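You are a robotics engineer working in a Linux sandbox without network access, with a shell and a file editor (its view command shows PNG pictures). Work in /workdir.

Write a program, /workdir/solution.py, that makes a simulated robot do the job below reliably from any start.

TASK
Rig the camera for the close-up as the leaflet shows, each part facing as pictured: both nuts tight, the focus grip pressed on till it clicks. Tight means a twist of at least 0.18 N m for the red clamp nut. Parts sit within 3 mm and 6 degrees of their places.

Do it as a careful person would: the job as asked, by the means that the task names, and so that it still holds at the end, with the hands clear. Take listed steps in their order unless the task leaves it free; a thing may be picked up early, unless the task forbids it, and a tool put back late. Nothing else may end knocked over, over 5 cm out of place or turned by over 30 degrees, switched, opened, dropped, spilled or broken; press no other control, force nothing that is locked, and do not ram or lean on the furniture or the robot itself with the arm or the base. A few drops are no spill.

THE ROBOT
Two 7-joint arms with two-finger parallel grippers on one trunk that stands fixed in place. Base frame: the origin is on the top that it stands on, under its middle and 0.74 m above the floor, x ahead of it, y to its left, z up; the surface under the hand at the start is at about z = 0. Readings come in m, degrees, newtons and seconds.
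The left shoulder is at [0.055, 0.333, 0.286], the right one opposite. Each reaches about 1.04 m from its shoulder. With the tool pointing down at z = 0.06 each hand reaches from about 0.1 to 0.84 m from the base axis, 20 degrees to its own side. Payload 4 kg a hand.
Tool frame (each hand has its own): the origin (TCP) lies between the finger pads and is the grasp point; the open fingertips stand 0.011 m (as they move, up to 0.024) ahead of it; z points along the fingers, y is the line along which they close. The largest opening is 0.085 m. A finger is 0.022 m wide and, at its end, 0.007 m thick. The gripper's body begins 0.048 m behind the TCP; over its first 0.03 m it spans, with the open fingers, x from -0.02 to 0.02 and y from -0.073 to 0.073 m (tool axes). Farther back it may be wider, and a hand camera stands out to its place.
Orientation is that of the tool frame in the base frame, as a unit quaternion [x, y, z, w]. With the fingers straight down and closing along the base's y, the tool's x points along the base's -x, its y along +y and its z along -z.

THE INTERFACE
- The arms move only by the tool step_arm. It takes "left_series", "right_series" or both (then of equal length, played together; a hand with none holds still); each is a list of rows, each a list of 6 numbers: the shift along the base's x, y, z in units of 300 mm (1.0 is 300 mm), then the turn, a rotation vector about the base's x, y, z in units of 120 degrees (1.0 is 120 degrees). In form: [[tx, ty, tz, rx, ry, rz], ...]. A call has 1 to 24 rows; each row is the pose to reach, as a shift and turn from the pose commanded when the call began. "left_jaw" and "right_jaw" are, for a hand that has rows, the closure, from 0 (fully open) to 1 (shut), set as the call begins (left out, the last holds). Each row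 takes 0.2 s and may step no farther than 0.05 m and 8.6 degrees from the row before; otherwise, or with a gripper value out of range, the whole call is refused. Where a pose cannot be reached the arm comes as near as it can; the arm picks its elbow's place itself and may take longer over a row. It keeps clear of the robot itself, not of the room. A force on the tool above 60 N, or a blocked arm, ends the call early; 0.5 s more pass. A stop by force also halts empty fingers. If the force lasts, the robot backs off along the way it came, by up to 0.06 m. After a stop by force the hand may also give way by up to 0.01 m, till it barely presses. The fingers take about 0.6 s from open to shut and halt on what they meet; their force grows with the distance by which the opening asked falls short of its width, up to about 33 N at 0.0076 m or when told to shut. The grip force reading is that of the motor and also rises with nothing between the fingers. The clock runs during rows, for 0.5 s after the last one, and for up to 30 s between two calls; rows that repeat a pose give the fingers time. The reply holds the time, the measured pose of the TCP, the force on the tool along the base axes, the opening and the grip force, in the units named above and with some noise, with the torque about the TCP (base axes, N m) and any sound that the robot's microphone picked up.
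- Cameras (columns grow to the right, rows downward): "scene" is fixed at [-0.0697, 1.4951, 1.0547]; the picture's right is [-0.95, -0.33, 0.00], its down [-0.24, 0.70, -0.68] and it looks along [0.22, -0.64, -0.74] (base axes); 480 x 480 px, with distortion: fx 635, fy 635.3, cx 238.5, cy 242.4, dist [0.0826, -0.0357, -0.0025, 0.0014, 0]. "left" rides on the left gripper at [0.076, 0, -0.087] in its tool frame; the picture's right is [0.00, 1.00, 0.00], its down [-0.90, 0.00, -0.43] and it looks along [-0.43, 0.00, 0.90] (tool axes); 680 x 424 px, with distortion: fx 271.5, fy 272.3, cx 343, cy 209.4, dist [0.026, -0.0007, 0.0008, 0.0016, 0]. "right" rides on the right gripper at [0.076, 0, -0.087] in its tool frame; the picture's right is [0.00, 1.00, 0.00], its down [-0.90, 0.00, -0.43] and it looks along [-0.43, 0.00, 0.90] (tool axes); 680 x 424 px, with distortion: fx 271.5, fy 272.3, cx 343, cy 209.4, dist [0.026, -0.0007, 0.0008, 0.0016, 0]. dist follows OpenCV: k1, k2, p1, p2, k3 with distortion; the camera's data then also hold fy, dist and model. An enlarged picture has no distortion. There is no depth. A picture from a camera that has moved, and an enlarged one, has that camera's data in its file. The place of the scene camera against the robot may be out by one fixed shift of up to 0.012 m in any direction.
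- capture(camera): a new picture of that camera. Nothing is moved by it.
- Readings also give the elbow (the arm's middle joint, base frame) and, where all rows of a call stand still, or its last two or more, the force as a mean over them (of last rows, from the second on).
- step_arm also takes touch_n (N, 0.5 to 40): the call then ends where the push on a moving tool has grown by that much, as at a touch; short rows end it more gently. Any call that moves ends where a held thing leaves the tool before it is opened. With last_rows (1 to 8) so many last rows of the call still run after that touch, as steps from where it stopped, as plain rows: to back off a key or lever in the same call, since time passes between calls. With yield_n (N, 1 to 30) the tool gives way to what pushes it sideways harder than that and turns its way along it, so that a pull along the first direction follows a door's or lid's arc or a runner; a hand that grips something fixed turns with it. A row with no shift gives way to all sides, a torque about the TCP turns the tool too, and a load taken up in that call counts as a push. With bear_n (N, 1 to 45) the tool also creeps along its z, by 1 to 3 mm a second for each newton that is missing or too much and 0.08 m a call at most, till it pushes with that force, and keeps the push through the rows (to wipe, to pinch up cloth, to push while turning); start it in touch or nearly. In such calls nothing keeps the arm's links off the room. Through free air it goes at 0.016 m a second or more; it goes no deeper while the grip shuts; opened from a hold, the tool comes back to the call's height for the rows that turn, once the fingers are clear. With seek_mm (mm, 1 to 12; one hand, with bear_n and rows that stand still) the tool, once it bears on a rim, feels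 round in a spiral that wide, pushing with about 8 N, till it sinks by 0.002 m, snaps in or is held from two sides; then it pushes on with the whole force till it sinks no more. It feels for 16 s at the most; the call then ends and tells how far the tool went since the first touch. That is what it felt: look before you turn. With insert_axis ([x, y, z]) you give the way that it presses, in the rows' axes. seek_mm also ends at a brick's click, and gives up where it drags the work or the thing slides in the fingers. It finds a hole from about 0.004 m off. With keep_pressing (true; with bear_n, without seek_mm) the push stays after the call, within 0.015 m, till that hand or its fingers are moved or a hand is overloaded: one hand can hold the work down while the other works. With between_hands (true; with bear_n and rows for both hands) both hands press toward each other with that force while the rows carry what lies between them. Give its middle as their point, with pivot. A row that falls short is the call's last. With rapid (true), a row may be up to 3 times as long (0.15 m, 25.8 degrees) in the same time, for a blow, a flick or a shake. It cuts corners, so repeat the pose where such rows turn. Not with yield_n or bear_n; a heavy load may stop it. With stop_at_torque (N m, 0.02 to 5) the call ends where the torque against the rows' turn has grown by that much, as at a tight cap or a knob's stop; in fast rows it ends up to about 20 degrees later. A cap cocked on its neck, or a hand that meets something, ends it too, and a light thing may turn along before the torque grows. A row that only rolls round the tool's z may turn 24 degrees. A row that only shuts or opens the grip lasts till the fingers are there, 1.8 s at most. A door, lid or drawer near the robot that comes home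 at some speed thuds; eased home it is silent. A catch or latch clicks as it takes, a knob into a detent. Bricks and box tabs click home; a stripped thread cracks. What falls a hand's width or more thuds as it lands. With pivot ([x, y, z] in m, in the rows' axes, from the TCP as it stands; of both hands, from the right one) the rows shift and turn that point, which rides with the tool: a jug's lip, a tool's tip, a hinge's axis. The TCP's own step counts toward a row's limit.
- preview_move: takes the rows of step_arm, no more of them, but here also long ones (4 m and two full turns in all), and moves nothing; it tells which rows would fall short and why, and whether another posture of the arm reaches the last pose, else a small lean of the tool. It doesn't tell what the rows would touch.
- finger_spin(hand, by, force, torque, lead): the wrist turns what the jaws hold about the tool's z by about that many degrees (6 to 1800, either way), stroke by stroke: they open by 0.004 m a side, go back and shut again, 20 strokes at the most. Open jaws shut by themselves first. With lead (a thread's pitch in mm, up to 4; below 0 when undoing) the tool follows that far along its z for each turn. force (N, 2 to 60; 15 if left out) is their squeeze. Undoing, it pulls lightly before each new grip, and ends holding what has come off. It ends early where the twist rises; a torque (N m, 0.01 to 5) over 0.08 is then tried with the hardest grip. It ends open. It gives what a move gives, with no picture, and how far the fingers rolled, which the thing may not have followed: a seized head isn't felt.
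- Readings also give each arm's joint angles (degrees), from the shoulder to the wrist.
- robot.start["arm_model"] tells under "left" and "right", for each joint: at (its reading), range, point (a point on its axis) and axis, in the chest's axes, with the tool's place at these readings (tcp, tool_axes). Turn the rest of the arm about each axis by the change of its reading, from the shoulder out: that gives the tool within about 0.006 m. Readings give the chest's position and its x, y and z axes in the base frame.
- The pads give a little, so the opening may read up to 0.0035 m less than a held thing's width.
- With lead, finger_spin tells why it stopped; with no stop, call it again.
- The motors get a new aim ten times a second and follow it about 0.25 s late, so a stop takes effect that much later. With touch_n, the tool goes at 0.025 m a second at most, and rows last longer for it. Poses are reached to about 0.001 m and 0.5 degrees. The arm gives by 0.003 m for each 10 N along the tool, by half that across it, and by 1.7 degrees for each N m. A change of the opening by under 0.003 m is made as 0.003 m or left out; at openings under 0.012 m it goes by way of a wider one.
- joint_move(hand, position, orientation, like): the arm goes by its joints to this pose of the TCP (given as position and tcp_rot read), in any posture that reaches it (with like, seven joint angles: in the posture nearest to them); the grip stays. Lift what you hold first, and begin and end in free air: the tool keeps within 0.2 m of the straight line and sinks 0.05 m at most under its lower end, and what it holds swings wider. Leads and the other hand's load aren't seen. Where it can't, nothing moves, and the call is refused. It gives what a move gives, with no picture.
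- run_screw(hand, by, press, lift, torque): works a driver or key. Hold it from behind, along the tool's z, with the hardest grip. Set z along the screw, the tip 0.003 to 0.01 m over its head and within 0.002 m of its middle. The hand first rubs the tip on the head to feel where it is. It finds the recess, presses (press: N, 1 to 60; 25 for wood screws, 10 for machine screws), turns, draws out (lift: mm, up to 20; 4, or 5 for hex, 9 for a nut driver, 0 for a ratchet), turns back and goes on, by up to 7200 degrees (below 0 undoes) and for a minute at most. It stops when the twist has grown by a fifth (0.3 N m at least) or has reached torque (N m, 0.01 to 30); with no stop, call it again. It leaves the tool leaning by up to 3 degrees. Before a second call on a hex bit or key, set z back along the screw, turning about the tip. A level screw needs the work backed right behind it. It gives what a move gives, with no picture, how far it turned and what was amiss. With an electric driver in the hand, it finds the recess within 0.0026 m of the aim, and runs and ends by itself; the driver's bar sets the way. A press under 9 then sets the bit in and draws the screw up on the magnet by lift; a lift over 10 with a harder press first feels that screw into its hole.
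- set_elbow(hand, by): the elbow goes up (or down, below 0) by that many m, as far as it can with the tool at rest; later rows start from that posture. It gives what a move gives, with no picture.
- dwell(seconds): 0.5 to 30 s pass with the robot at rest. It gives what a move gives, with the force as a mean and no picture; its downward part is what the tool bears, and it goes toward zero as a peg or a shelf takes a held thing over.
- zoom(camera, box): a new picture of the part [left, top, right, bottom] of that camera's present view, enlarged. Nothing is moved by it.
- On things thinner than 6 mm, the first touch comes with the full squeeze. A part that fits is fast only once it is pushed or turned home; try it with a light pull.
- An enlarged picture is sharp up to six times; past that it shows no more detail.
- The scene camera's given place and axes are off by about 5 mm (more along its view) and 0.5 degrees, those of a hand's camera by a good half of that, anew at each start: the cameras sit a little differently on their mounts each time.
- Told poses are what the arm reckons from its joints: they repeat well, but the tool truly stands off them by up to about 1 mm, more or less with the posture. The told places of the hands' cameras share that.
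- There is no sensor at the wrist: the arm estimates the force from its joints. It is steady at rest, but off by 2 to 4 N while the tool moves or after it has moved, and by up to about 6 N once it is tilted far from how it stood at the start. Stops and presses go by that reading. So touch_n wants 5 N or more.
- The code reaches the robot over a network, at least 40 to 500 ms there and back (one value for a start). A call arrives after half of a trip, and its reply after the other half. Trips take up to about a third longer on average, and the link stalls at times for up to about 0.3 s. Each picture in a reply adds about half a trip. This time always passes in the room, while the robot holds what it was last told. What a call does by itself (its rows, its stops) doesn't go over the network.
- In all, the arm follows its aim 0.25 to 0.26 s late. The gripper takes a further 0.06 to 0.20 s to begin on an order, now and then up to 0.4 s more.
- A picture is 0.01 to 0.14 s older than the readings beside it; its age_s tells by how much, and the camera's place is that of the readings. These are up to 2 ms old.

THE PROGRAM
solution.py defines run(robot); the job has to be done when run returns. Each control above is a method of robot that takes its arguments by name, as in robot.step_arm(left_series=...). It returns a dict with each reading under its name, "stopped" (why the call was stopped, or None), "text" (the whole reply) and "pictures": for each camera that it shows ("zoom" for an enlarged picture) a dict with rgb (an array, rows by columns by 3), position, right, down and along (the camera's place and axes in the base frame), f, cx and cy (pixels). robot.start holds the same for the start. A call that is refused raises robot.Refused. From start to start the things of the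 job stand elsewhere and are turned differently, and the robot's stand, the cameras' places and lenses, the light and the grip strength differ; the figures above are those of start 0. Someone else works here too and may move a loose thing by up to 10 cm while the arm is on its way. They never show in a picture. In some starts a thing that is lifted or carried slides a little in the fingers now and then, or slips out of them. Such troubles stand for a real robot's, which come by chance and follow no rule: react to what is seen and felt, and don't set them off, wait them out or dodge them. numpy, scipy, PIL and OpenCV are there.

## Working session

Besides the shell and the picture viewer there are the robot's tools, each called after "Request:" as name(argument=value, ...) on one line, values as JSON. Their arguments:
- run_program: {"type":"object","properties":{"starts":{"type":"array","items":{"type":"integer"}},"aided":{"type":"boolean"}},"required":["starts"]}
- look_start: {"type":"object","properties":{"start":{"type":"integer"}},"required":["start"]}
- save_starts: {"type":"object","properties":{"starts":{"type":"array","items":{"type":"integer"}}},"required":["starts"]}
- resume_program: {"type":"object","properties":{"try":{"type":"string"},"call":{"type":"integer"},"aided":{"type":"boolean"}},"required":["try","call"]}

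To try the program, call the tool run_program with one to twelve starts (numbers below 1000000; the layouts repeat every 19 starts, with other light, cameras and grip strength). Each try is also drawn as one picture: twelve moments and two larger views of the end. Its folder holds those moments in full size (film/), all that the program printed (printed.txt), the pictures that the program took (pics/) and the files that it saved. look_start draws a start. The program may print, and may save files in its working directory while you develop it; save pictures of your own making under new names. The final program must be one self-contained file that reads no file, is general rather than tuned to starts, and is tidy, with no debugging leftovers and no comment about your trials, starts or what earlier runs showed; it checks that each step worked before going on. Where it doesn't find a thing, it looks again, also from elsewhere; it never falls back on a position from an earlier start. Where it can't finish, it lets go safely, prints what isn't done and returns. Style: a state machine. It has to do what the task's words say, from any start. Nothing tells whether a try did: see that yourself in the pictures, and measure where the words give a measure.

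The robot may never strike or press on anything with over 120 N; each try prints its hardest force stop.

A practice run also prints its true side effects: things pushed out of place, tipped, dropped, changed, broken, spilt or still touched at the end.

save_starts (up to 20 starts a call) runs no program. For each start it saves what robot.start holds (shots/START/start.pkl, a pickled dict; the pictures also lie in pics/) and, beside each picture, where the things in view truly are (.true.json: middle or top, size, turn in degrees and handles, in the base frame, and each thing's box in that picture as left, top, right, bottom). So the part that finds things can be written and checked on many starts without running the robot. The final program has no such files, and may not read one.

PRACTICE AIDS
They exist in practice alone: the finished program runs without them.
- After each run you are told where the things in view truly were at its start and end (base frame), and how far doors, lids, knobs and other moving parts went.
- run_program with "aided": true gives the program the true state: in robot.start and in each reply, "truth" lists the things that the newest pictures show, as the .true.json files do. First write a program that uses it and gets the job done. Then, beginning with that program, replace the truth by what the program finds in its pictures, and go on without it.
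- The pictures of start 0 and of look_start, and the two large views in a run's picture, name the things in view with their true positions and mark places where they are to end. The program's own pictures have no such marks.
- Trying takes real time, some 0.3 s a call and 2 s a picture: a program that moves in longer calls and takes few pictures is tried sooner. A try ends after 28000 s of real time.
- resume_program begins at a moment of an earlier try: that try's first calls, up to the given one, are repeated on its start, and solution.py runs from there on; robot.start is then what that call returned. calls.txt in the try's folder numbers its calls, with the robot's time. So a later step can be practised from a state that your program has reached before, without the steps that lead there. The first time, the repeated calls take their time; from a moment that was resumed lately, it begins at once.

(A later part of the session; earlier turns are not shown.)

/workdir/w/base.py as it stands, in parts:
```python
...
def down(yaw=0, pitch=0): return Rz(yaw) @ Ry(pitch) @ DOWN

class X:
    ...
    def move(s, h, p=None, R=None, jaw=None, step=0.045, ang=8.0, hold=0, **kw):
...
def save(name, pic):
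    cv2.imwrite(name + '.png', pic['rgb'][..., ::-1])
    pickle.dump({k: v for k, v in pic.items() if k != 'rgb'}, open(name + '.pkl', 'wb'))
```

Request:
run_program(starts=[9])

```text
start 9: the program ran to its end; ended at 14 s after 11 calls; force stops 0; side effects: none; picture: runs/003_start9/film.png
truly, at the start (base frame, m): camera sled middle [0.343, 0.071, 0.032], turned -88.0 degrees; carbon rod middle [0.453, 0.06, 0.013], turned -90.0 degrees; rod clamp middle [0.174, -0.058, 0.006], turned -162.0 degrees; carbon rod middle [0.498, 0.06, 0.013], turned -90.0 degrees; rod clamp middle [0.3, -0.281, 0.006], turned 155.0 degrees; film camera middle [0.132, 0.198, 0.041], turned -48.0 degrees; macro lens middle [0.335, 0.393, 0.025], turned -150.0 degrees; filter hood middle [0.549, 0.329, 0.039], turned 97.0 degrees; orange lens filter middle [0.485, -0.14, 0.047], turned -90.0 degrees; green lens filter middle [0.485, -0.18, 0.047], turned -90.0 degrees; memory cartridge middle [0.485, -0.26, 0.022], turned -90.0 degrees; camera battery middle [0.443, 0.288, 0.025], turned 150.0 degrees; accessory bar middle [0.307, -0.161, 0.013], turned -83.0 degrees; little monitor middle [0.196, 0.055, 0.026], turned -129.0 degrees; camera microphone middle [0.093, -0.102, 0.021], turned -118.0 degrees; camera floodlight middle [0.395, -0.309, 0.023], turned -101.0 degrees
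truly, at the end (base frame, m): camera sled middle [0.343, 0.071, 0.032], turned -88.0 degrees; carbon rod middle [0.453, 0.06, 0.013], turned -90.0 degrees; rod clamp middle [0.174, -0.058, 0.006], turned -162.0 degrees; carbon rod middle [0.498, 0.06, 0.013], turned -90.0 degrees; rod clamp middle [0.3, -0.281, 0.006], turned 155.0 degrees; film camera middle [0.132, 0.198, 0.041], turned -48.0 degrees; macro lens middle [0.335, 0.393, 0.025], turned -150.0 degrees; filter hood middle [0.549, 0.329, 0.039], turned 97.0 degrees; orange lens filter middle [0.485, -0.14, 0.047], turned -90.0 degrees; green lens filter middle [0.485, -0.18, 0.047], turned -90.0 degrees; memory cartridge middle [0.485, -0.26, 0.022], turned -90.0 degrees; camera battery middle [0.443, 0.288, 0.025], turned 150.0 degrees; accessory bar middle [0.307, -0.161, 0.013], turned -83.0 degrees; camera microphone middle [0.093, -0.102, 0.021], turned -118.0 degrees; camera floodlight middle [0.395, -0.309, 0.023], turned -101.0 degrees; white diffuser middle [0.485, -0.22, 0.034], turned -90.0 degrees
time_s: 9.6
left_position: [0.3998, 0.0596, 0.2009]
left_tcp_rot: [0.8, -0.01, 0.6, 0.004]
left_wrist_force: [-1.7, -1.4, 2.1]
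left_wrist_torque: [0.11, 0.0, 0.35]
left_grip_width: 0.0851
left_grip_force: 0.0
left_joint angles: [49.2, 52.7, -44.5, 139.2, 100.4, 107.6, -175.7]
left_elbow: [0.283, 0.0831, 0.5441]
left hand out of reach, approached as far as the arm can: row 8 (row 8: joint 7 at its end (1 is at the shoulder); short by 0.011 m and 6.0 degrees)
right_position: [0.4815, -0.3883, 0.2562]
right_tcp_rot: [0.003, 1.0, 0.001, -0.001]
right_wrist_force: [0.2, 0.1, 0.0]
right_wrist_torque: [-0.02, 0.02, 0.02]
right_grip_width: 0.0851
right_grip_force: 0.1
right_joint angles: [29.4, 24.3, 54.2, 94.8, -20.6, 71.7, -151.2]
right_elbow: [0.219, -0.2498, 0.6671]
left joints allow a turn about the tool's z of: [350.0, 0.0]
chest position: [-0.0003, 0.0002, 0.2858]
chest axes: [[1.0, 0.0, 0.0], [0.0, 1.0, 0.0], [0.0, 0.0, 1.0]]
time_s: 11.2
left_position: [0.4011, 0.0589, 0.1933]
left_tcp_rot: [0.796, -0.011, 0.605, 0.0]
left_wrist_force: [-0.8, -1.2, 2.0]
left_wrist_torque: [0.26, -0.02, 0.39]
left_grip_width: 0.0851
left_grip_force: 0.0
left_joint angles: [45.0, 59.9, -51.6, 138.8, 101.7, 117.4, -175.4]
left_elbow: [0.3209, 0.0799, 0.5011]
left hand out of reach, approached as far as the arm can: row 1 (row 1: joint 6, 7 at its end (1 is at the shoulder); short by 0.017 m and 2.0 degrees)
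right_position: [0.4814, -0.3883, 0.2562]
right_tcp_rot: [0.003, 1.0, 0.001, -0.001]
right_wrist_force: [0.3, 0.1, 0.0]
right_wrist_torque: [-0.02, 0.02, 0.01]
right_grip_width: 0.0851
right_grip_force: 0.1
right_joint angles: [29.4, 24.3, 54.2, 94.8, -20.6, 71.7, -151.2]
right_elbow: [0.219, -0.2498, 0.6671]
left joints allow a turn about the tool's z of: [350.0, 0.0]
chest position: [-0.0003, 0.0002, 0.2858]
chest axes: [[1.0, 0.0, 0.0], [0.0, 1.0, 0.0], [0.0, 0.0, 1.0]]
```

```bash
cd /workdir; ls runs/003_start9/pics; python3 -c "
from PIL import Image
import glob
f=sorted(glob.glob('runs/003_start9/pics/*zoom.png'))
W=Image.new('RGB',(680*3,424*2))
for j,p in enumerate(f): W.paste(Image.open(p),((j%3)*680,(j//3)*424))
W.save('w/a.png')"
```

```text
000_left.json
000_left.png
000_right.json
000_right.png
000_scene.json
000_scene.png
004_left.json
004_left.png
007_left.json
007_left.png
008_zoom.json
008_zoom.png
009_zoom.json
009_zoom.png
010_zoom.json
010_zoom.png
011_zoom.json
011_zoom.png
012_zoom.json
012_zoom.png
013_zoom.json
013_zoom.png
```

View /workdir/w/a.png

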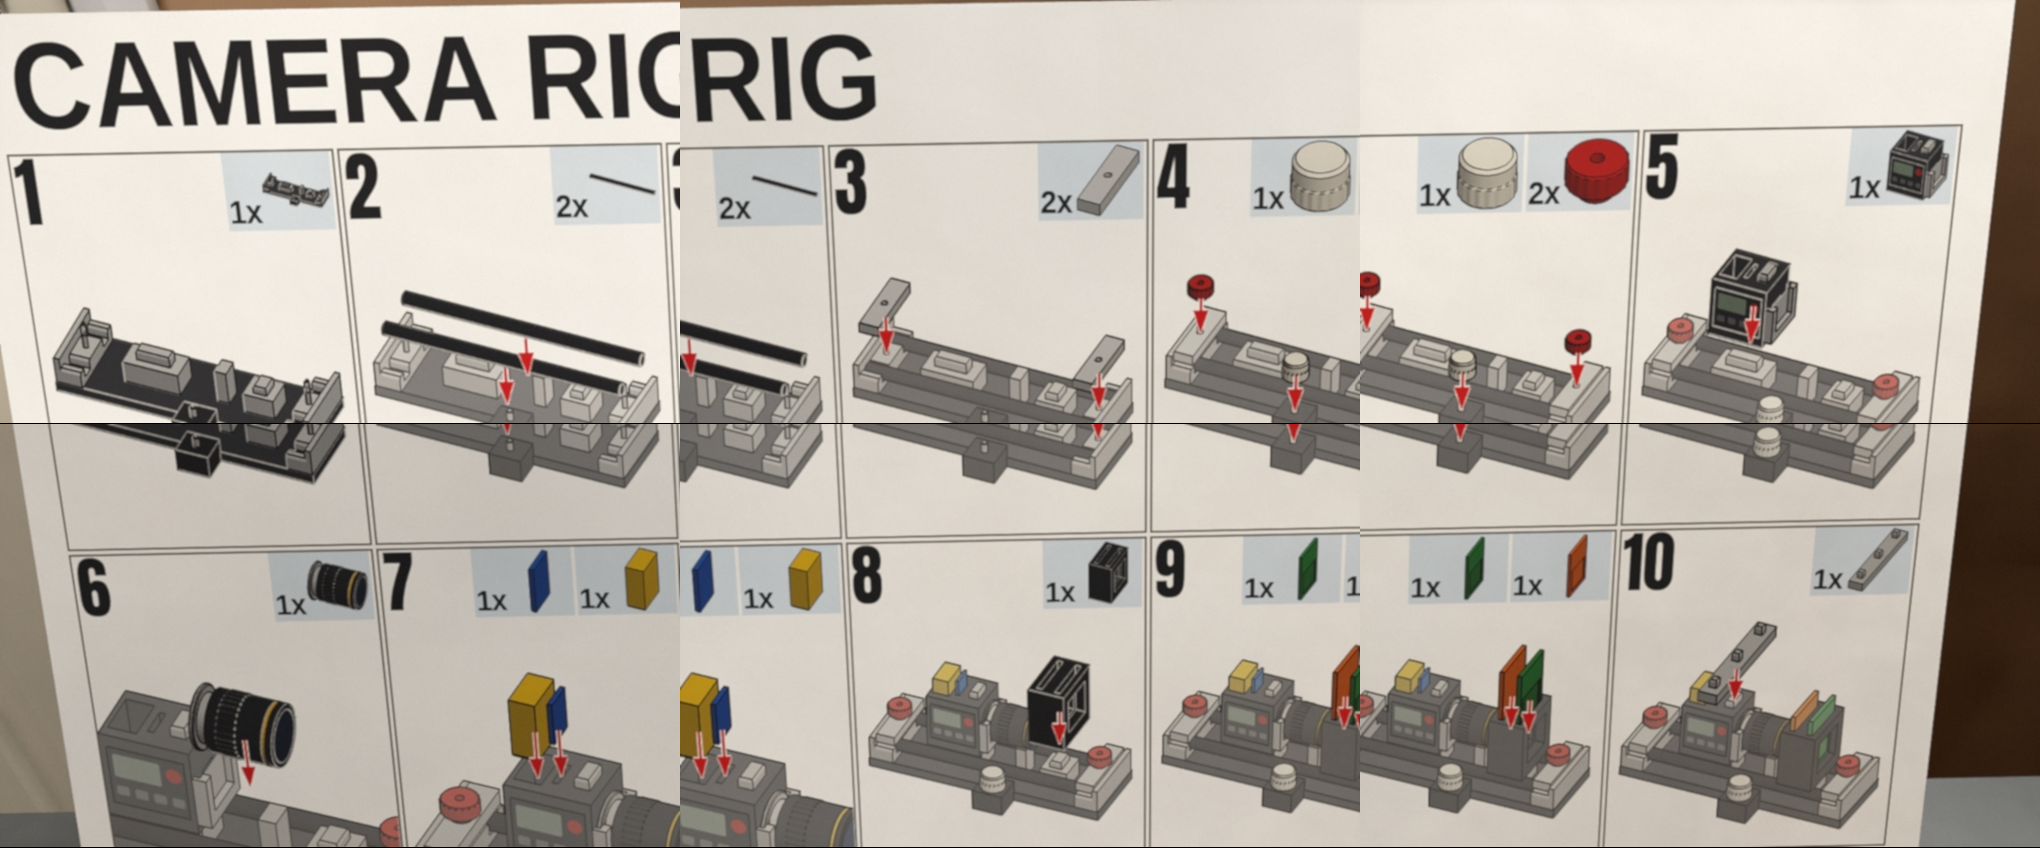

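```bash
cd /workdir; cat w/base.py - > solution.py <<'EOF'
def run(robot):
    x = X(robot)
    r = x.move('left', [0.40, 0.06, 0.30], down(170, 20))
    r = x.move('left', [0.43, 0.06, 0.17], down(180, 68))
    r = robot.capture(camera='left')
    p = r['pictures']['left']
    def proj(P):
        d = np.array(P)-p['position']; return p['cx']+p['f']*d@p['right']/(d@p['along']), p['cy']+p['f']*d@p['down']/(d@p['along'])
    for top in [0, 70, 140, 210]:
        for left in [120, 215, 310, 405, 480]:
            r = robot.zoom(camera='left', box=[left, top, left+114, top+71])
EOF
cat > w/mont.py <<'EOF'
import sys,glob
from PIL import Image
out=sys.argv[1]; cols=int(sys.argv[2]); sc=float(sys.argv[3]); fs=sys.argv[4:]
ims=[Image.open(f).convert('RGB') for f in fs]
w=int(max(i.width for i in ims)*sc); h=int(max(i.height for i in ims)*sc)
W=Image.new('RGB',(w*cols,h*((len(ims)+cols-1)//cols)))
for j,i in enumerate(ims): W.paste(i.resize((int(i.width*sc),int(i.height*sc)),Image.LANCZOS),((j%cols)*w,(j//cols)*h))
W.save(out)
EOF
```

```text
(no output)
```

Request:
run_program(starts=[9])

```text
start 9: the program ran to its end; ended at 16 s after 23 calls; force stops 0; side effects: none; picture: runs/004_start9/film.png
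truly, at the start (base frame, m): camera sled middle [0.343, 0.071, 0.032], turned -88.0 degrees; carbon rod middle [0.453, 0.06, 0.013], turned -90.0 degrees; rod clamp middle [0.174, -0.058, 0.006], turned -162.0 degrees; carbon rod middle [0.498, 0.06, 0.013], turned -90.0 degrees; rod clamp middle [0.3, -0.281, 0.006], turned 155.0 degrees; film camera middle [0.132, 0.198, 0.041], turned -48.0 degrees; macro lens middle [0.335, 0.393, 0.025], turned -150.0 degrees; filter hood middle [0.549, 0.329, 0.039], turned 97.0 degrees; orange lens filter middle [0.485, -0.14, 0.047], turned -90.0 degrees; green lens filter middle [0.485, -0.18, 0.047], turned -90.0 degrees; memory cartridge middle [0.485, -0.26, 0.022], turned -90.0 degrees; camera battery middle [0.443, 0.288, 0.025], turned 150.0 degrees; accessory bar middle [0.307, -0.161, 0.013], turned -83.0 degrees; little monitor middle [0.196, 0.055, 0.026], turned -129.0 degrees; camera microphone middle [0.093, -0.102, 0.021], turned -118.0 degrees; camera floodlight middle [0.395, -0.309, 0.023], turned -101.0 degrees
truly, at the end (base frame, m): camera sled middle [0.343, 0.071, 0.032], turned -88.0 degrees; carbon rod middle [0.453, 0.06, 0.013], turned -90.0 degrees; rod clamp middle [0.174, -0.058, 0.006], turned -162.0 degrees; carbon rod middle [0.498, 0.06, 0.013], turned -90.0 degrees; rod clamp middle [0.3, -0.281, 0.006], turned 155.0 degrees; film camera middle [0.132, 0.198, 0.041], turned -48.0 degrees; macro lens middle [0.335, 0.393, 0.025], turned -150.0 degrees; filter hood middle [0.549, 0.329, 0.039], turned 97.0 degrees; orange lens filter middle [0.485, -0.14, 0.047], turned -90.0 degrees; green lens filter middle [0.485, -0.18, 0.047], turned -90.0 degrees; memory cartridge middle [0.485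, -0.26, 0.022], turned -90.0 degrees; camera battery middle [0.443, 0.288, 0.025], turned 150.0 degrees; accessory bar middle [0.307, -0.161, 0.013], turned -83.0 degrees; camera microphone middle [0.093, -0.102, 0.021], turned -118.0 degrees; camera floodlight middle [0.395, -0.309, 0.023], turned -101.0 degrees; white diffuser middle [0.485, -0.22, 0.034], turned -90.0 degrees
```

```bash
cd /workdir; ls runs/004_start9/pics/*.png | head -8; python3 w/mont.py w/a.png 5 0.4 runs/004_start9/pics/*zoom.png
```

```text
runs/004_start9/pics/000_left.png
runs/004_start9/pics/000_right.png
runs/004_start9/pics/000_scene.png
runs/004_start9/pics/004_left.png
runs/004_start9/pics/005_zoom.png
runs/004_start9/pics/006_zoom.png
runs/004_start9/pics/007_zoom.png
runs/004_start9/pics/009_zoom.png
```

View /workdir/w/a.png

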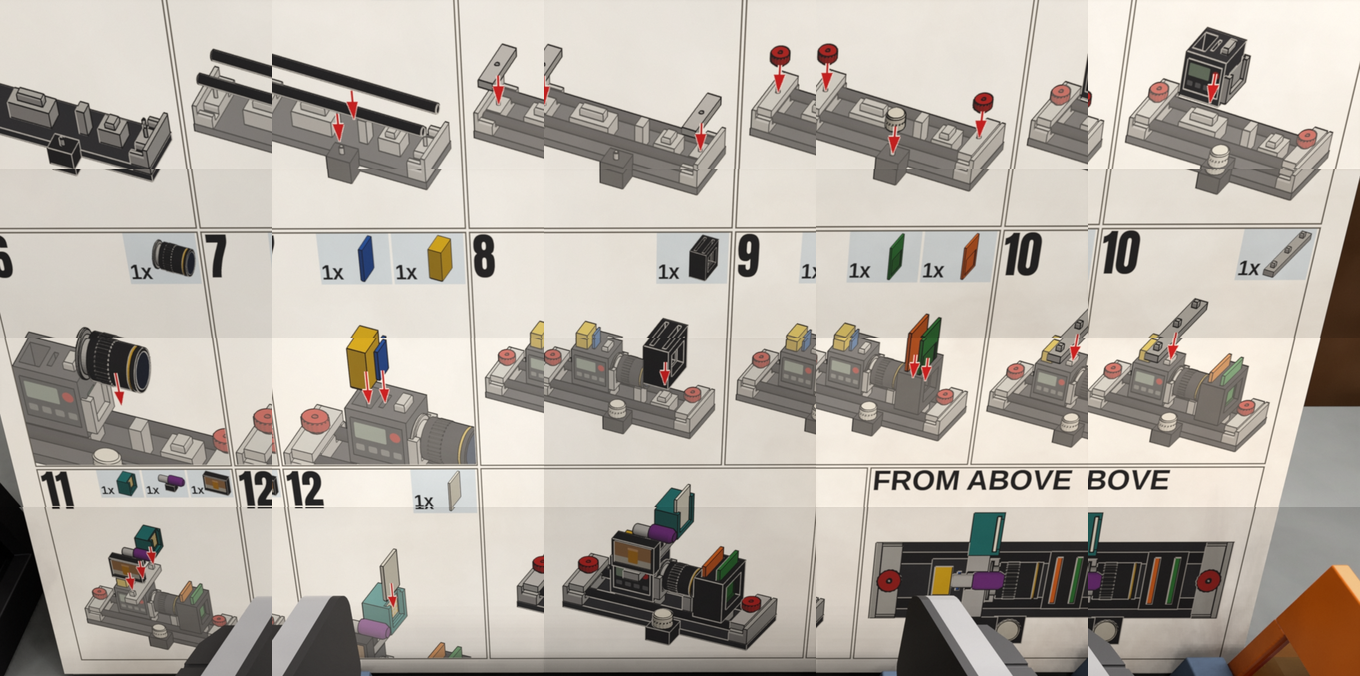

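```bash
cd /workdir; f=(runs/004_start9/pics/*zoom.png); python3 - "${f[15]}" "${f[16]}" "${f[17]}" "${f[18]}" "${f[12]}" <<'EOF'
import sys
from PIL import Image
ims=[Image.open(f) for f in sys.argv[1:]]
W=Image.new('RGB',(1800,1000))
W.paste(ims[0].crop((180,20,560,330)).resize((608,496),Image.LANCZOS),(0,0))
W.paste(ims[1].crop((180,80,480,400)).resize((465,496),Image.LANCZOS),(620,0))
top=Image.new('RGB',(680,424+100)); top.paste(ims[4].crop((0,324,680,424)),(0,0)); top.paste(ims[2],(0,94))
W.paste(top.crop((30,20,600,470)).resize((700,552),Image.LANCZOS),(1100,0))
W.paste(ims[3].crop((100,0,680,330)).resize((870,495),Image.LANCZOS),(0,500))
W.save('w/a.png')
EOF
```

```text
(no output)
```

View /workdir/w/a.png

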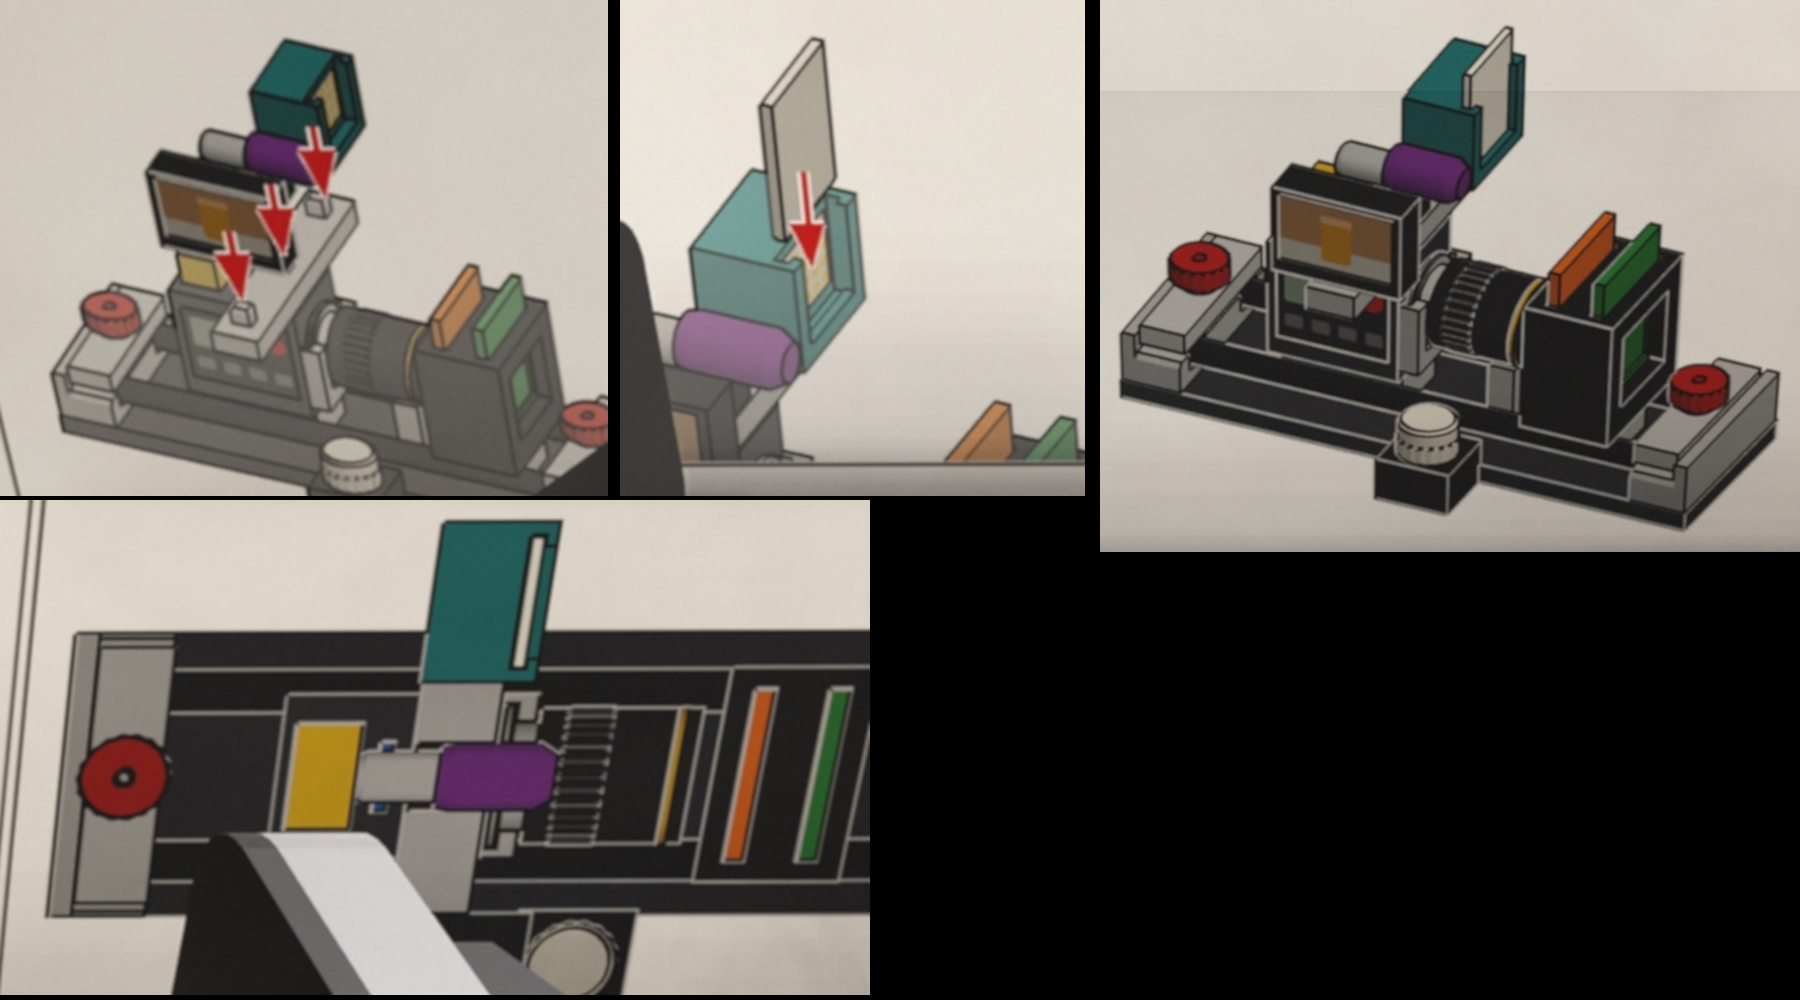

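```bash
cd /workdir
python3 -c "
import pickle,numpy as np
from scipy.spatial.transform import Rotation as Rot
np.set_printoptions(precision=4,suppress=True,linewidth=150)
for i in [0,1,5]:
  s=pickle.load(open(f'shots/{i}/start.pkl','rb'))
  for h in ['left','right']:
    m=s['arm_model'][h]
    R=np.eye(3);t=np.zeros(3);P=[];A=[]
    for a,p,ax in zip(m['at'],m['point'],m['axis']):
        p=np.array(p);ax=np.array(ax)
        P.append(R@p+t);A.append(R@ax)
        r=Rot.from_rotvec(ax*np.radians(-a)).as_matrix()
        t=R@(p-r@p)+t;R=R@r
    print(i,h);print(np.c_[np.array(P),np.array(A)]);print(R@np.array(m['tcp'])+t,(R@np.array(m['tool_axes']).T).T.ravel())
" | head -40; python3 -c "
import pickle
for i in range(19):
    s=pickle.load(open(f'/workdir/shots/{i}/start.pkl','rb')); print(i,s['left_joint angles'],s['right_joint angles'], [ (s['pictures'][c]['f'],s['pictures'][c]['cx'],s['pictures'][c]['dist'][0]) for c in ('left','scene')])
"
```

```text
0 left
[[ 0.06    0.33   -0.1283  0.      0.     -1.    ]
 [ 0.06    0.3353  0.     -0.0001  1.      0.    ]
 [ 0.06    0.3418  0.2104 -0.      0.      1.    ]
 [ 0.0599  0.3354  0.4208 -0.      1.     -0.    ]
 [ 0.0599  0.329   0.6292 -0.      0.0001  1.    ]
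 [ 0.0599  0.3288  0.7351  0.      1.     -0.0001]
 [ 0.0599  0.3287  0.9026 -0.      0.0001  1.    ]]
[0.0598 0.3287 1.0446] [-1.     -0.     -0.      0.     -1.      0.0001 -0.      0.0001  1.    ]
0 right
[[ 0.06   -0.33   -0.1283  0.      0.      1.    ]
 [ 0.06   -0.3354  0.      0.      1.      0.    ]
 [ 0.06   -0.3418  0.2104  0.0001  0.     -1.    ]
 [ 0.06   -0.3354  0.4207  0.      1.     -0.    ]
 [ 0.0599 -0.329   0.6292  0.0001 -0.     -0.9999]
 [ 0.0599 -0.3288  0.7351 -0.      0.9999 -0.    ]
 [ 0.0599 -0.3286  0.9026  0.     -0.0001 -1.    ]]
[ 0.06   -0.3286  1.0446] [-1.      0.     -0.     -0.     -1.      0.0001 -0.      0.0001  1.    ]
1 left
[[ 0.06    0.33   -0.1283  0.      0.     -1.    ]
 [ 0.06    0.3354  0.     -0.0001  1.      0.    ]
 [ 0.0599  0.3417  0.2104 -0.     -0.      1.    ]
 [ 0.0599  0.3354  0.4207 -0.0002  1.     -0.    ]
 [ 0.0599  0.329   0.6292 -0.     -0.      1.    ]
 [ 0.0598  0.3288  0.7351 -0.0003  1.      0.    ]
 [ 0.0598  0.3286  0.9026 -0.0002 -0.0001  1.    ]]
[0.0598 0.3286 1.0446] [-1.     -0.0004 -0.0002  0.0004 -1.     -0.0001 -0.0002 -0.0001  1.    ]
1 right
[[ 0.06   -0.33   -0.1283  0.      0.      1.    ]
 [ 0.06   -0.3354  0.     -0.      1.      0.    ]
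 [ 0.06   -0.3417  0.2103 -0.     -0.     -1.    ]
 [ 0.0599 -0.3353  0.4207 -0.0001  1.      0.    ]
 [ 0.0599 -0.329   0.6293  0.      0.     -1.    ]
 [ 0.0599 -0.3288  0.7351 -0.      1.      0.    ]
 [ 0.0599 -0.3287  0.9025 -0.0001  0.     -1.    ]]
[ 0.0599 -0.3288  1.0446] [-1.     -0.      0.0001  0.     -1.     -0.      0.0001 -0.      1.    ]
5 left
[[ 0.06    0.33   -0.1283  0.      0.     -1.    ]
 [ 0.06    0.3353 -0.     -0.      1.      0.    ]
 [ 0.0599  0.3417  0.2104 -0.      0.      1.    ]
0 [-62.0, 23.7, 15.6, 80.6, -6.4, 76.5, -102.1] [49.0, 24.1, -0.6, 72.1, 0.2, 83.8, 130.4] [(271.5, 343.0, np.float64(0.026)), (635.0, 238.5, np.float64(0.0826))]
1 [10.5, 34.8, -29.9, 67.7, 16.8, 81.6, 141.7] [-43.8, 38.8, -86.2, 92.4, 38.9, 85.7, 135.2] [(271.5, 343.0, np.float64(0.026)), (510.4, 238.5, np.float64(0.0826))]
2 [-41.4, 28.0, 49.6, 78.8, -21.1, 82.8, -89.8] [51.6, 28.4, 0.2, 78.6, -0.1, 73.0, 128.6] [(271.5, 343.0, np.float64(0.026)), (631.4, 238.5, np.float64(0.0826))]
3 [-24.8, 23.4, 18.6, 84.2, -7.6, 73.8, -136.0] [50.0, 25.2, 1.0, 79.2, -0.5, 75.7, 131.1] [(271.5, 343.0, np.float64(0.026)), (478.4, 238.5, np.float64(0.0826))]
4 [29.9, 38.5, -6.4, 43.9, 4.0, 97.7, 145.6] [112.8, -31.6, 67.0, 100.7, 28.9, 92.4, 132.1] [(271.5, 343.0, np.float64(0.026)), (562.1, 238.5, np.float64(0.0826))]
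5 [20.9, 36.4, -20.1, 53.4, 11.8, 91.8, 143.0] [27.6, 22.4, 58.0, 95.5, -19.8, 73.2, -145.8] [(271.5, 343.0, np.float64(0.026)), (468.9, 238.5, np.float64(0.0826))]
6 [0.2, 14.8, 34.8, 97.8, -9.1, 70.1, -143.1] [51.8, 24.7, 4.0, 78.5, -1.7, 76.8, 132.3] [(271.5, 343.0, np.float64(0.026)), (481.1, 238.5, np.float64(0.0826))]
7 [-11.0, 22.0, -29.3, 93.6, 11.4, 67.4, 159.0] [-7.5, 19.8, -44.2, 90.1, 14.0, 75.9, 141.6] [(271.5, 343.0, np.float64(0.026)), (493.0, 238.5, np.float64(0.0826))]
8 [-38.7, 31.7, -89.4, 94.5, 31.8, 85.8, 126.7] [-0.6, 21.6, -37.6, 92.0, 13.8, 71.0, 140.5] [(271.5, 343.0, np.float64(0.026)), (576.6, 238.5, np.float64(0.0826))]
9 [22.5, 36.5, -17.6, 50.1, 10.4, 94.7, 143.9] [29.4, 24.3, 54.2, 94.8, -20.6, 71.7, -151.2] [(271.5, 343.0, np.float64(0.026)), (453.8, 238.5, np.float64(0.0826))]
10 [4.6, 18.4, -30.1, 86.0, 9.3, 78.0, 144.7] [-24.8, 31.4, -60.8, 86.3, 27.6, 78.5, 142.1] [(271.5, 343.0, np.float64(0.026)), (476.7, 238.5, np.float64(0.0826))]
11 [-53.2, 37.8, -88.1, 99.9, 38.4, 81.0, 138.5] [12.9, 25.2, -27.5, 86.7, 12.0, 71.1, 138.0] [(271.5, 343.0, np.float64(0.026)), (445.0, 238.5, np.float64(0.0826))]
12 [-11.7, 31.3, -45.8, 85.2, 22.9, 73.1, 143.3] [7.0, 23.7, -32.2, 89.0, 13.0, 71.1, 138.9] [(271.5, 343.0, np.float64(0.026)), (507.5, 238.5, np.float64(0.0826))]
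13 [10.8, 25.2, -30.2, 86.5, 13.1, 71.7, 137.2] [117.2, -38.0, 77.5, 95.3, 37.0, 93.3, 139.6] [(271.5, 343.0, np.float64(0.026)), (422.3, 238.5, np.float64(0.0826))]
14 [-5.4, 15.4, -38.3, 83.1, 9.5, 84.9, 147.3] [4.7, 19.2, -32.7, 80.2, 10.3, 83.5, 142.9] [(271.5, 343.0, np.float64(0.026)), (466.6, 238.5, np.float64(0.0826))]
15 [-16.5, 26.4, 25.6, 81.5, -11.5, 74.7, -137.3] [48.2, 21.8, 0.8, 70.2, -0.3, 88.2, 132.5] [(271.5, 343.0, np.float64(0.026)), (450.0, 238.5, np.float64(0.0826))]
16 [10.0, 33.6, 44.3, 76.6, -23.2, 78.9, -146.1] [26.0, 26.9, -14.4, 79.7, 6.7, 74.2, 139.2] [(271.5, 343.0, np.float64(0.026)), (635.0, 238.5, np.float64(0.0826))]
17 [6.3, 19.3, -29.5, 85.1, 9.6, 78.1, 143.6] [-44.3, 40.8, -87.1, 95.0, 41.0, 84.3, 133.3] [(271.5, 343.0, np.float64(0.026)), (459.9, 238.5, np.float64(0.0826))]
18 [-10.0, 9.7, 28.7, 94.8, -4.8, 76.7, -140.5] [45.3, 20.4, -1.4, 77.2, 0.5, 82.4, 133.3] [(271.5, 343.0, np.float64(0.026)), (391.1, 238.5, np.float64(0.0826))]
```

```bash
cd /workdir; cat > w/base.py <<'EOF'
import math, time, pickle, os
import numpy as np
import cv2
from scipy.spatial.transform import Rotation as Rot

def Rz(d): return Rot.from_euler('z', d, degrees=True).as_matrix()
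def Ry(d): return Rot.from_euler('y', d, degrees=True).as_matrix()
def Rx(d): return Rot.from_euler('x', d, degrees=True).as_matrix()
DOWN = np.diag([-1., 1., -1.])
def down(yaw=0, pitch=0): return Rz(yaw) @ Ry(pitch) @ DOWN
def wrap(a): return (a + 180) % 360 - 180
SH = {'left': np.array([0.06, 0.33, 0.2856]), 'right': np.array([0.06, -0.33, 0.2856])}
L1, L2, L3 = 0.4208, 0.3143, 0.3095
def ik(h, p, R):
    w = p - L3 * R[:, 2] - SH[h]
    d = np.linalg.norm(w)
    c = (d * d - L1 * L1 - L2 * L2) / (2 * L1 * L2)
    if abs(c) > 1: return None
    q4 = math.acos(c); az = math.atan2(w[1], w[0])
    q2 = math.atan2(math.hypot(w[0], w[1]), w[2]) - math.atan2(L2 * math.sin(q4), L1 + L2 * c)
    M = (Rz(math.degrees(az)) @ Ry(math.degrees(q2 + q4))).T @ R @ np.diag([-1., -1, 1])
    q6 = math.acos(np.clip(M[2, 2], -1, 1)); q5 = math.atan2(M[1, 2], M[0, 2]); q7 = math.atan2(M[2, 1], -M[2, 0])
    s = 1 if h == 'left' else -1
    return np.degrees([-s * az, q2, 0, q4, s * q5, q6, s * q7])
def ok(q): return q is not None and 15 < q[3] < 140 and abs(q[5]) < 112 and abs(q[0]) < 130

class X:
    def __init__(s, robot):
        s.r = robot; s.last = robot.start
        s.cmd = {h: s.pose(h) for h in ('left', 'right')}
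    def pose(s, h):
        return np.array(s.last[h + '_position']), Rot.from_quat(s.last[h + '_tcp_rot']).as_matrix()
    def follow(s, h, poses, jaw=None, hold=0, **kw):
        poses = list(poses) + [poses[-1]] * hold
        for i in range(0, len(poses), 20):
            p0, R0 = s.cmd[h]
            rows = []; prev = np.zeros(3)
            for p, R in poses[i:i + 20]:
                rv = Rot.from_matrix(R @ R0.T).as_rotvec(degrees=True)
                rows.append([float(v) for v in list((p - p0) / 0.3) + list(rv / 120)])
            a = {h + '_series': rows}
            if jaw is not None: a[h + '_jaw'] = float(jaw)
            s.last = s.r.step_arm(**a, **kw)
            if s.last['stopped'] or 'out of reach' in s.last['text']:
                print('stopped', s.last['stopped'], [l for l in s.last['text'].split('\n') if 'reach' in l]); s.cmd[h] = s.pose(h); return s.last
            s.cmd[h] = poses[i:i + 20][-1]
        return s.last
    def move(s, h, p=None, R=None, step=0.045, ang=8.0, **kw):
        p0, R0 = s.cmd[h]
        p = p0 if p is None else np.array(p, float); R = R0 if R is None else R
        rv = Rot.from_matrix(R @ R0.T).as_rotvec()
        n = max(1, int(math.ceil(max(np.linalg.norm(p - p0) / step, np.degrees(np.linalg.norm(rv)) / ang))))
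        return s.follow(h, [(p0 + (p - p0) * (i + 1) / n, Rot.from_rotvec(rv * (i + 1) / n).as_matrix() @ R0) for i in range(n)], **kw)
    def jm(s, h, p, R):
        q = ik(h, np.array(p), R)
        q[6] = np.clip(q[6], -170, 170)
        s.last = s.r.joint_move(hand=h, position=[float(v) for v in p], orientation=[float(v) for v in Rot.from_matrix(R).as_quat()], like=[float(v) for v in q])
        s.cmd[h] = s.pose(h)
        return s.last
    def cam(s, h):
        p, R = s.pose(h)
        return p + R @ [0.076, 0, -0.087], R @ np.array([[0, 1, 0], [-0.9036, 0, -0.4284], [-0.4284, 0, 0.9036]]).T
    def zoom_at(s, h, T, rad, name):
        c, C = s.cam(h)
        d = C.T @ (np.array(T) - c)
        u, v = 343 + 271.5 * d[0] / d[2], 209.4 + 272.3 * d[1] / d[2]
        hh = max(35.5, min(212, 271.5 * rad / d[2])); hw = hh * 680 / 424
        u = np.clip(u, hw, 680 - hw); v = np.clip(v, hh, 424 - hh)
        r = s.r.zoom(camera=h, box=[int(u - hw), int(v - hh), int(u + hw), int(v + hh)])
        pic = dict(r['pictures']['zoom']); pic['tcp'] = s.pose(h); pic['hand'] = h; pic['truth'] = r.get('truth')
        save(name, pic)
        return pic
def save(name, pic):
    os.makedirs('my', exist_ok=True)
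    cv2.imwrite('my/' + name + '.png', pic['rgb'][..., ::-1])
    pickle.dump({k: v for k, v in pic.items() if k != 'rgb'}, open('my/' + name + '.pkl', 'wb'))
EOF
cat w/base.py - > solution.py <<'EOF'
def run(robot):
    x = X(robot)
    T = {t['name']: t for t in robot.start['truth']} if isinstance(robot.start['truth'], list) else {t['name']: t for t in robot.start['truth']['things']}
    print(robot.start['truth'])
    items = [('sled', [0.343, 0.071, 0.03], 0.11), ('sledA', [0.338, 0.206, 0.04], 0.05), ('sledB', [0.348, -0.064, 0.04], 0.05),
             ('sledC', [0.34, 0.12, 0.03], 0.05), ('sledD', [0.345, 0.01, 0.03], 0.05), ('sledE', [0.275, 0.06, 0.03], 0.03),
             ('lens', [0.335, 0.393, 0.025], 0.045), ('battery', [0.443, 0.288, 0.025], 0.04), ('hood', [0.549, 0.329, 0.04], 0.065),
             ('cam', [0.132, 0.198, 0.04], 0.065), ('monitor', [0.196, 0.055, 0.026], 0.05), ('mic', [0.093, -0.102, 0.021], 0.04),
             ('bar', [0.307, -0.161, 0.013], 0.075), ('flood', [0.395, -0.309, 0.023], 0.045), ('clamp', [0.174, -0.058, 0.006], 0.05),
             ('rack', [0.485, -0.2, 0.04], 0.08), ('rods', [0.475, 0.06, 0.013], 0.1)]
    park = {'left': ([0.2, 0.72, 0.35], down(225)), 'right': ([0.2, -0.72, 0.35], down(135))}
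    x.move('left', x.pose('left')[0] + [-0.08, 0, 0.02]); x.move('right', x.pose('right')[0] + [-0.08, 0, 0.1])
    x.jm('right', *park['right'])
    todo = {'left': [], 'right': []}
    for name, c, rad in items:
        for k, (az, al) in enumerate([(30, 42), (120, 42), (210, 42), (300, 42), (180, 3)]):
            d = 0.29 if al > 10 else 0.22
            dirv = np.array([math.cos(math.radians(az)), math.sin(math.radians(az)), 0])
            cam = np.array(c) + d * (math.sin(math.radians(al)) * dirv + [0, 0, math.cos(math.radians(al))])
            R = down(az - 180); p = cam - R @ [0.076, 0, -0.087]
            if max(cam[0] + 0.03, p[0] + 0.075) > 0.55 and -0.25 < p[1] < 0.37 or p[1] < -0.35 and p[0] > 0.45: continue
            for h in ('left', 'right'):
                q = ik(h, p, R)
                if ok(q) and np.linalg.norm((p - SH[h])[:2]) > 0.26 and np.linalg.norm((cam - SH[h])[:2]) > 0.19 and min(np.linalg.norm(p[:2]), np.linalg.norm(cam[:2])) > 0.17:
                    todo[h].append((az, name + str(k), c, rad, p, R)); break
    for h in todo:
        for az, name, c, rad, p, R in sorted(todo[h], key=lambda t: t[0]):
            try:
                if np.abs(x.cmd[h][1] - R).max() < 0.05 and np.linalg.norm(x.cmd[h][0] - p) < 0.3:
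                    x.move(h, p, R)
                else:
                    x.move(h, np.r_[x.cmd[h][0][:2], 0.36])
                    x.jm(h, np.r_[p[:2], 0.36], R)
                    x.move(h, p, R)
                x.zoom_at(h, c, rad, name)
            except robot.Refused as e:
                print(name, 'refused', e)
        x.move(h, np.r_[x.cmd[h][0][:2], 0.36])
        x.jm(h, *park[h])
EOF
```

```text
(no output)
```

Request:
run_program(starts=[9], aided=true)

```text
start 9: the program crashed; ended at 274 s after 142 calls; force stops 0; side effects: none; picture: runs/005_start9/film.png
truly, at the start (base frame, m): camera sled middle [0.343, 0.071, 0.032], turned -88.0 degrees; carbon rod middle [0.453, 0.06, 0.013], turned -90.0 degrees; rod clamp middle [0.174, -0.058, 0.006], turned -162.0 degrees; carbon rod middle [0.498, 0.06, 0.013], turned -90.0 degrees; rod clamp middle [0.3, -0.281, 0.006], turned 155.0 degrees; film camera middle [0.132, 0.198, 0.041], turned -48.0 degrees; macro lens middle [0.335, 0.393, 0.025], turned -150.0 degrees; filter hood middle [0.549, 0.329, 0.039], turned 97.0 degrees; orange lens filter middle [0.485, -0.14, 0.047], turned -90.0 degrees; green lens filter middle [0.485, -0.18, 0.047], turned -90.0 degrees; memory cartridge middle [0.485, -0.26, 0.022], turned -90.0 degrees; camera battery middle [0.443, 0.288, 0.025], turned 150.0 degrees; accessory bar middle [0.307, -0.161, 0.013], turned -83.0 degrees; little monitor middle [0.196, 0.055, 0.026], turned -129.0 degrees; camera microphone middle [0.093, -0.102, 0.021], turned -118.0 degrees; camera floodlight middle [0.395, -0.309, 0.023], turned -101.0 degrees
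truly, at the end (base frame, m): camera sled middle [0.343, 0.071, 0.032], turned -88.0 degrees; carbon rod middle [0.453, 0.06, 0.013], turned -90.0 degrees; rod clamp middle [0.174, -0.058, 0.006], turned -162.0 degrees; carbon rod middle [0.498, 0.06, 0.013], turned -90.0 degrees; rod clamp middle [0.3, -0.281, 0.006], turned 155.0 degrees; film camera middle [0.132, 0.198, 0.041], turned -48.0 degrees; macro lens middle [0.335, 0.393, 0.025], turned -150.0 degrees; filter hood middle [0.549, 0.329, 0.039], turned 97.0 degrees; orange lens filter middle [0.485, -0.14, 0.047], turned -90.0 degrees; green lens filter middle [0.485, -0.18, 0.047], turned -90.0 degrees; memory cartridge middle [0.485, -0.26, 0.022], turned -90.0 degrees; camera battery middle [0.443, 0.288, 0.025], turned 150.0 degrees; accessory bar middle [0.307, -0.161, 0.013], turned -83.0 degrees; little monitor middle [0.196, 0.055, 0.026], turned -129.0 degrees; camera microphone middle [0.093, -0.102, 0.021], turned -118.0 degrees; camera floodlight middle [0.395, -0.309, 0.023], turned -101.0 degrees
174, -0.058, 0.006], 'size': [0.024, 0.09, 0.012], 'yaw': -162.0, 'tilt': 0, 'foot_top_z': [0.0, 0.012]}, {'name': 'carbon rod', 'centre': [0.498, 0.06, 0.013], 'size': [0.292, 0.015, 0.015], 'yaw': -90.0, 'tilt': 6, 'foot_top_z': [0.005, 0.022]}, {'name': 'rod clamp', 'centre': [0.3, -0.281, 0.006], 'size': [0.024, 0.09, 0.012], 'yaw': 155.0, 'tilt': 0, 'foot_top_z': [0.0, 0.012]}, {'name': 'film camera', 'centre': [0.132, 0.198, 0.041], 'size': [0.081, 0.058, 0.081], 'yaw': -48.0, 'tilt': 0, 'foot_top_z': [0.0, 0.081]}, {'name': 'macro lens', 'centre': [0.335, 0.393, 0.025], 'size': [0.064, 0.05, 0.05], 'yaw': -150.0, 'tilt': 1, 'foot_top_z': [-0.001, 0.05]}, {'name': 'filter hood', 'centre': [0.549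, 0.329, 0.039], 'size': [0.048, 0.076, 0.078], 'yaw': 97.0, 'tilt': 0, 'foot_top_z': [0.0, 0.078]}, {'name': 'orange lens filter', 'centre': [0.485, -0.14, 0.047], 'size': [0.006, 0.06, 0.085], 'yaw': -90.0, 'tilt': 0, 'foot_top_z': [0.004, 0.089]}, {'name': 'green lens filter', 'centre': [0.485, -0.18, 0.047], 'size': [0.006, 0.06, 0.085], 'yaw': -90.0, 'tilt': 0, 'foot_top_z': [0.004, 0.089]}, {'name': 'memory cartridge', 'centre': [0.485, -0.26, 0.022], 'size': [0.004, 0.024, 0.036], 'yaw': -90.0, 'tilt': 0, 'foot_top_z': [0.004, 0.04]}, {'name': 'camera battery', 'centre': [0.443, 0.288, 0.025], 'size': [0.021, 0.037, 0.05], 'yaw': 150.0, 'tilt': 0, 'foot_top_z': [0.0, 0.05]}, {'name': 'accessory bar', 'centre': [0.307, -0.161, 0.013], 'size': [0.026, 0.156, 0.025], 'yaw': -83.0, 'tilt': 0, 'foot_top_z': [0.0, 0.025]}, {'name': 'little monitor', 'centre': [0.196, 0.055, 0.026], 'size': [0.068, 0.022, 0.052], 'yaw': -129.0, 'tilt': 0, 'foot_top_z': [0.0, 0.052]}, {'name': 'camera microphone', 'centre': [0.093, -0.102, 0.021], 'size': [0.064, 0.024, 0.041], 'yaw': -118.0, 'tilt': 0, 'foot_top_z': [0.0, 0.041]}, {'name': 'camera floodlight', 'centre': [0.395, -0.309, 0.023], 'size': [0.037, 0.054, 0.046], 'yaw': -101.0, 'tilt': 0, 'foot_top_z': [0.0, 0.046]}]
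Traceback (most recent call last):
  File "solution.py", line 109, in run
    x.jm(h, np.r_[p[:2], 0.36], R)
    ~~~~^^^^^^^^^^^^^^^^^^^^^^^^^^
  File "solution.py", line 56, in jm
    q[6] = np.clip(q[6], -170, 170)
                   ~^^^
TypeError: 'NoneType' object is not subscriptable
```

```bash
cd /workdir; ls runs/005_start9/my/*.png | xargs -n1 basename | tr '\n' ' '; tail -n +2 runs/005_start9/printed.txt | cut -c1-300
```

```text
bar0.png bar1.png bar2.png bar3.png bar4.png battery1.png battery2.png cam0.png cam3.png clamp0.png clamp3.png clamp4.png flood1.png hood0.png hood1.png hood2.png lens0.png lens1.png lens3.png lens4.png mic0.png mic3.png monitor0.png monitor3.png monitor4.png rack1.png rack2.png rods1.png rods2.png sled0.png sled1.png sled2.png sled3.png sled4.png sledA0.png sledA3.png sledA4.png sledB0.png sledB1.png sledB2.png sledB3.png sledB4.png sledC0.png sledC2.png sledC3.png sledC4.png sledD0.png sledD1.png sledD2.png sledD3.png sledD4.png sledE0.png sledE3.png sledE4.png Traceback (most recent call last):
  File "<frozen runpy>", line 203, in _run_module_as_main
  File "<frozen runpy>", line 88, in _run_code
  File "solution.py", line 109, in run
    x.jm(h, np.r_[p[:2], 0.36], R)
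    ~~~~^^^^^^^^^^^^^^^^^^^^^^^^^^
  File "solution.py", line 56, in jm
    q[6] = np.clip(q[6], -170, 170)
                   ~^^^
TypeError: 'NoneType' object is not subscriptable
```

```bash
cd /workdir; d=runs/005_start9/my; python3 w/mont.py w/a.png 3 1 $d/sled4.png $d/sledA4.png $d/sledB4.png $d/sledA3.png $d/sledB1.png $d/sledB2.png $d/sledC2.png $d/sledD2.png $d/sledE3.png
```

```text
(no output)
```

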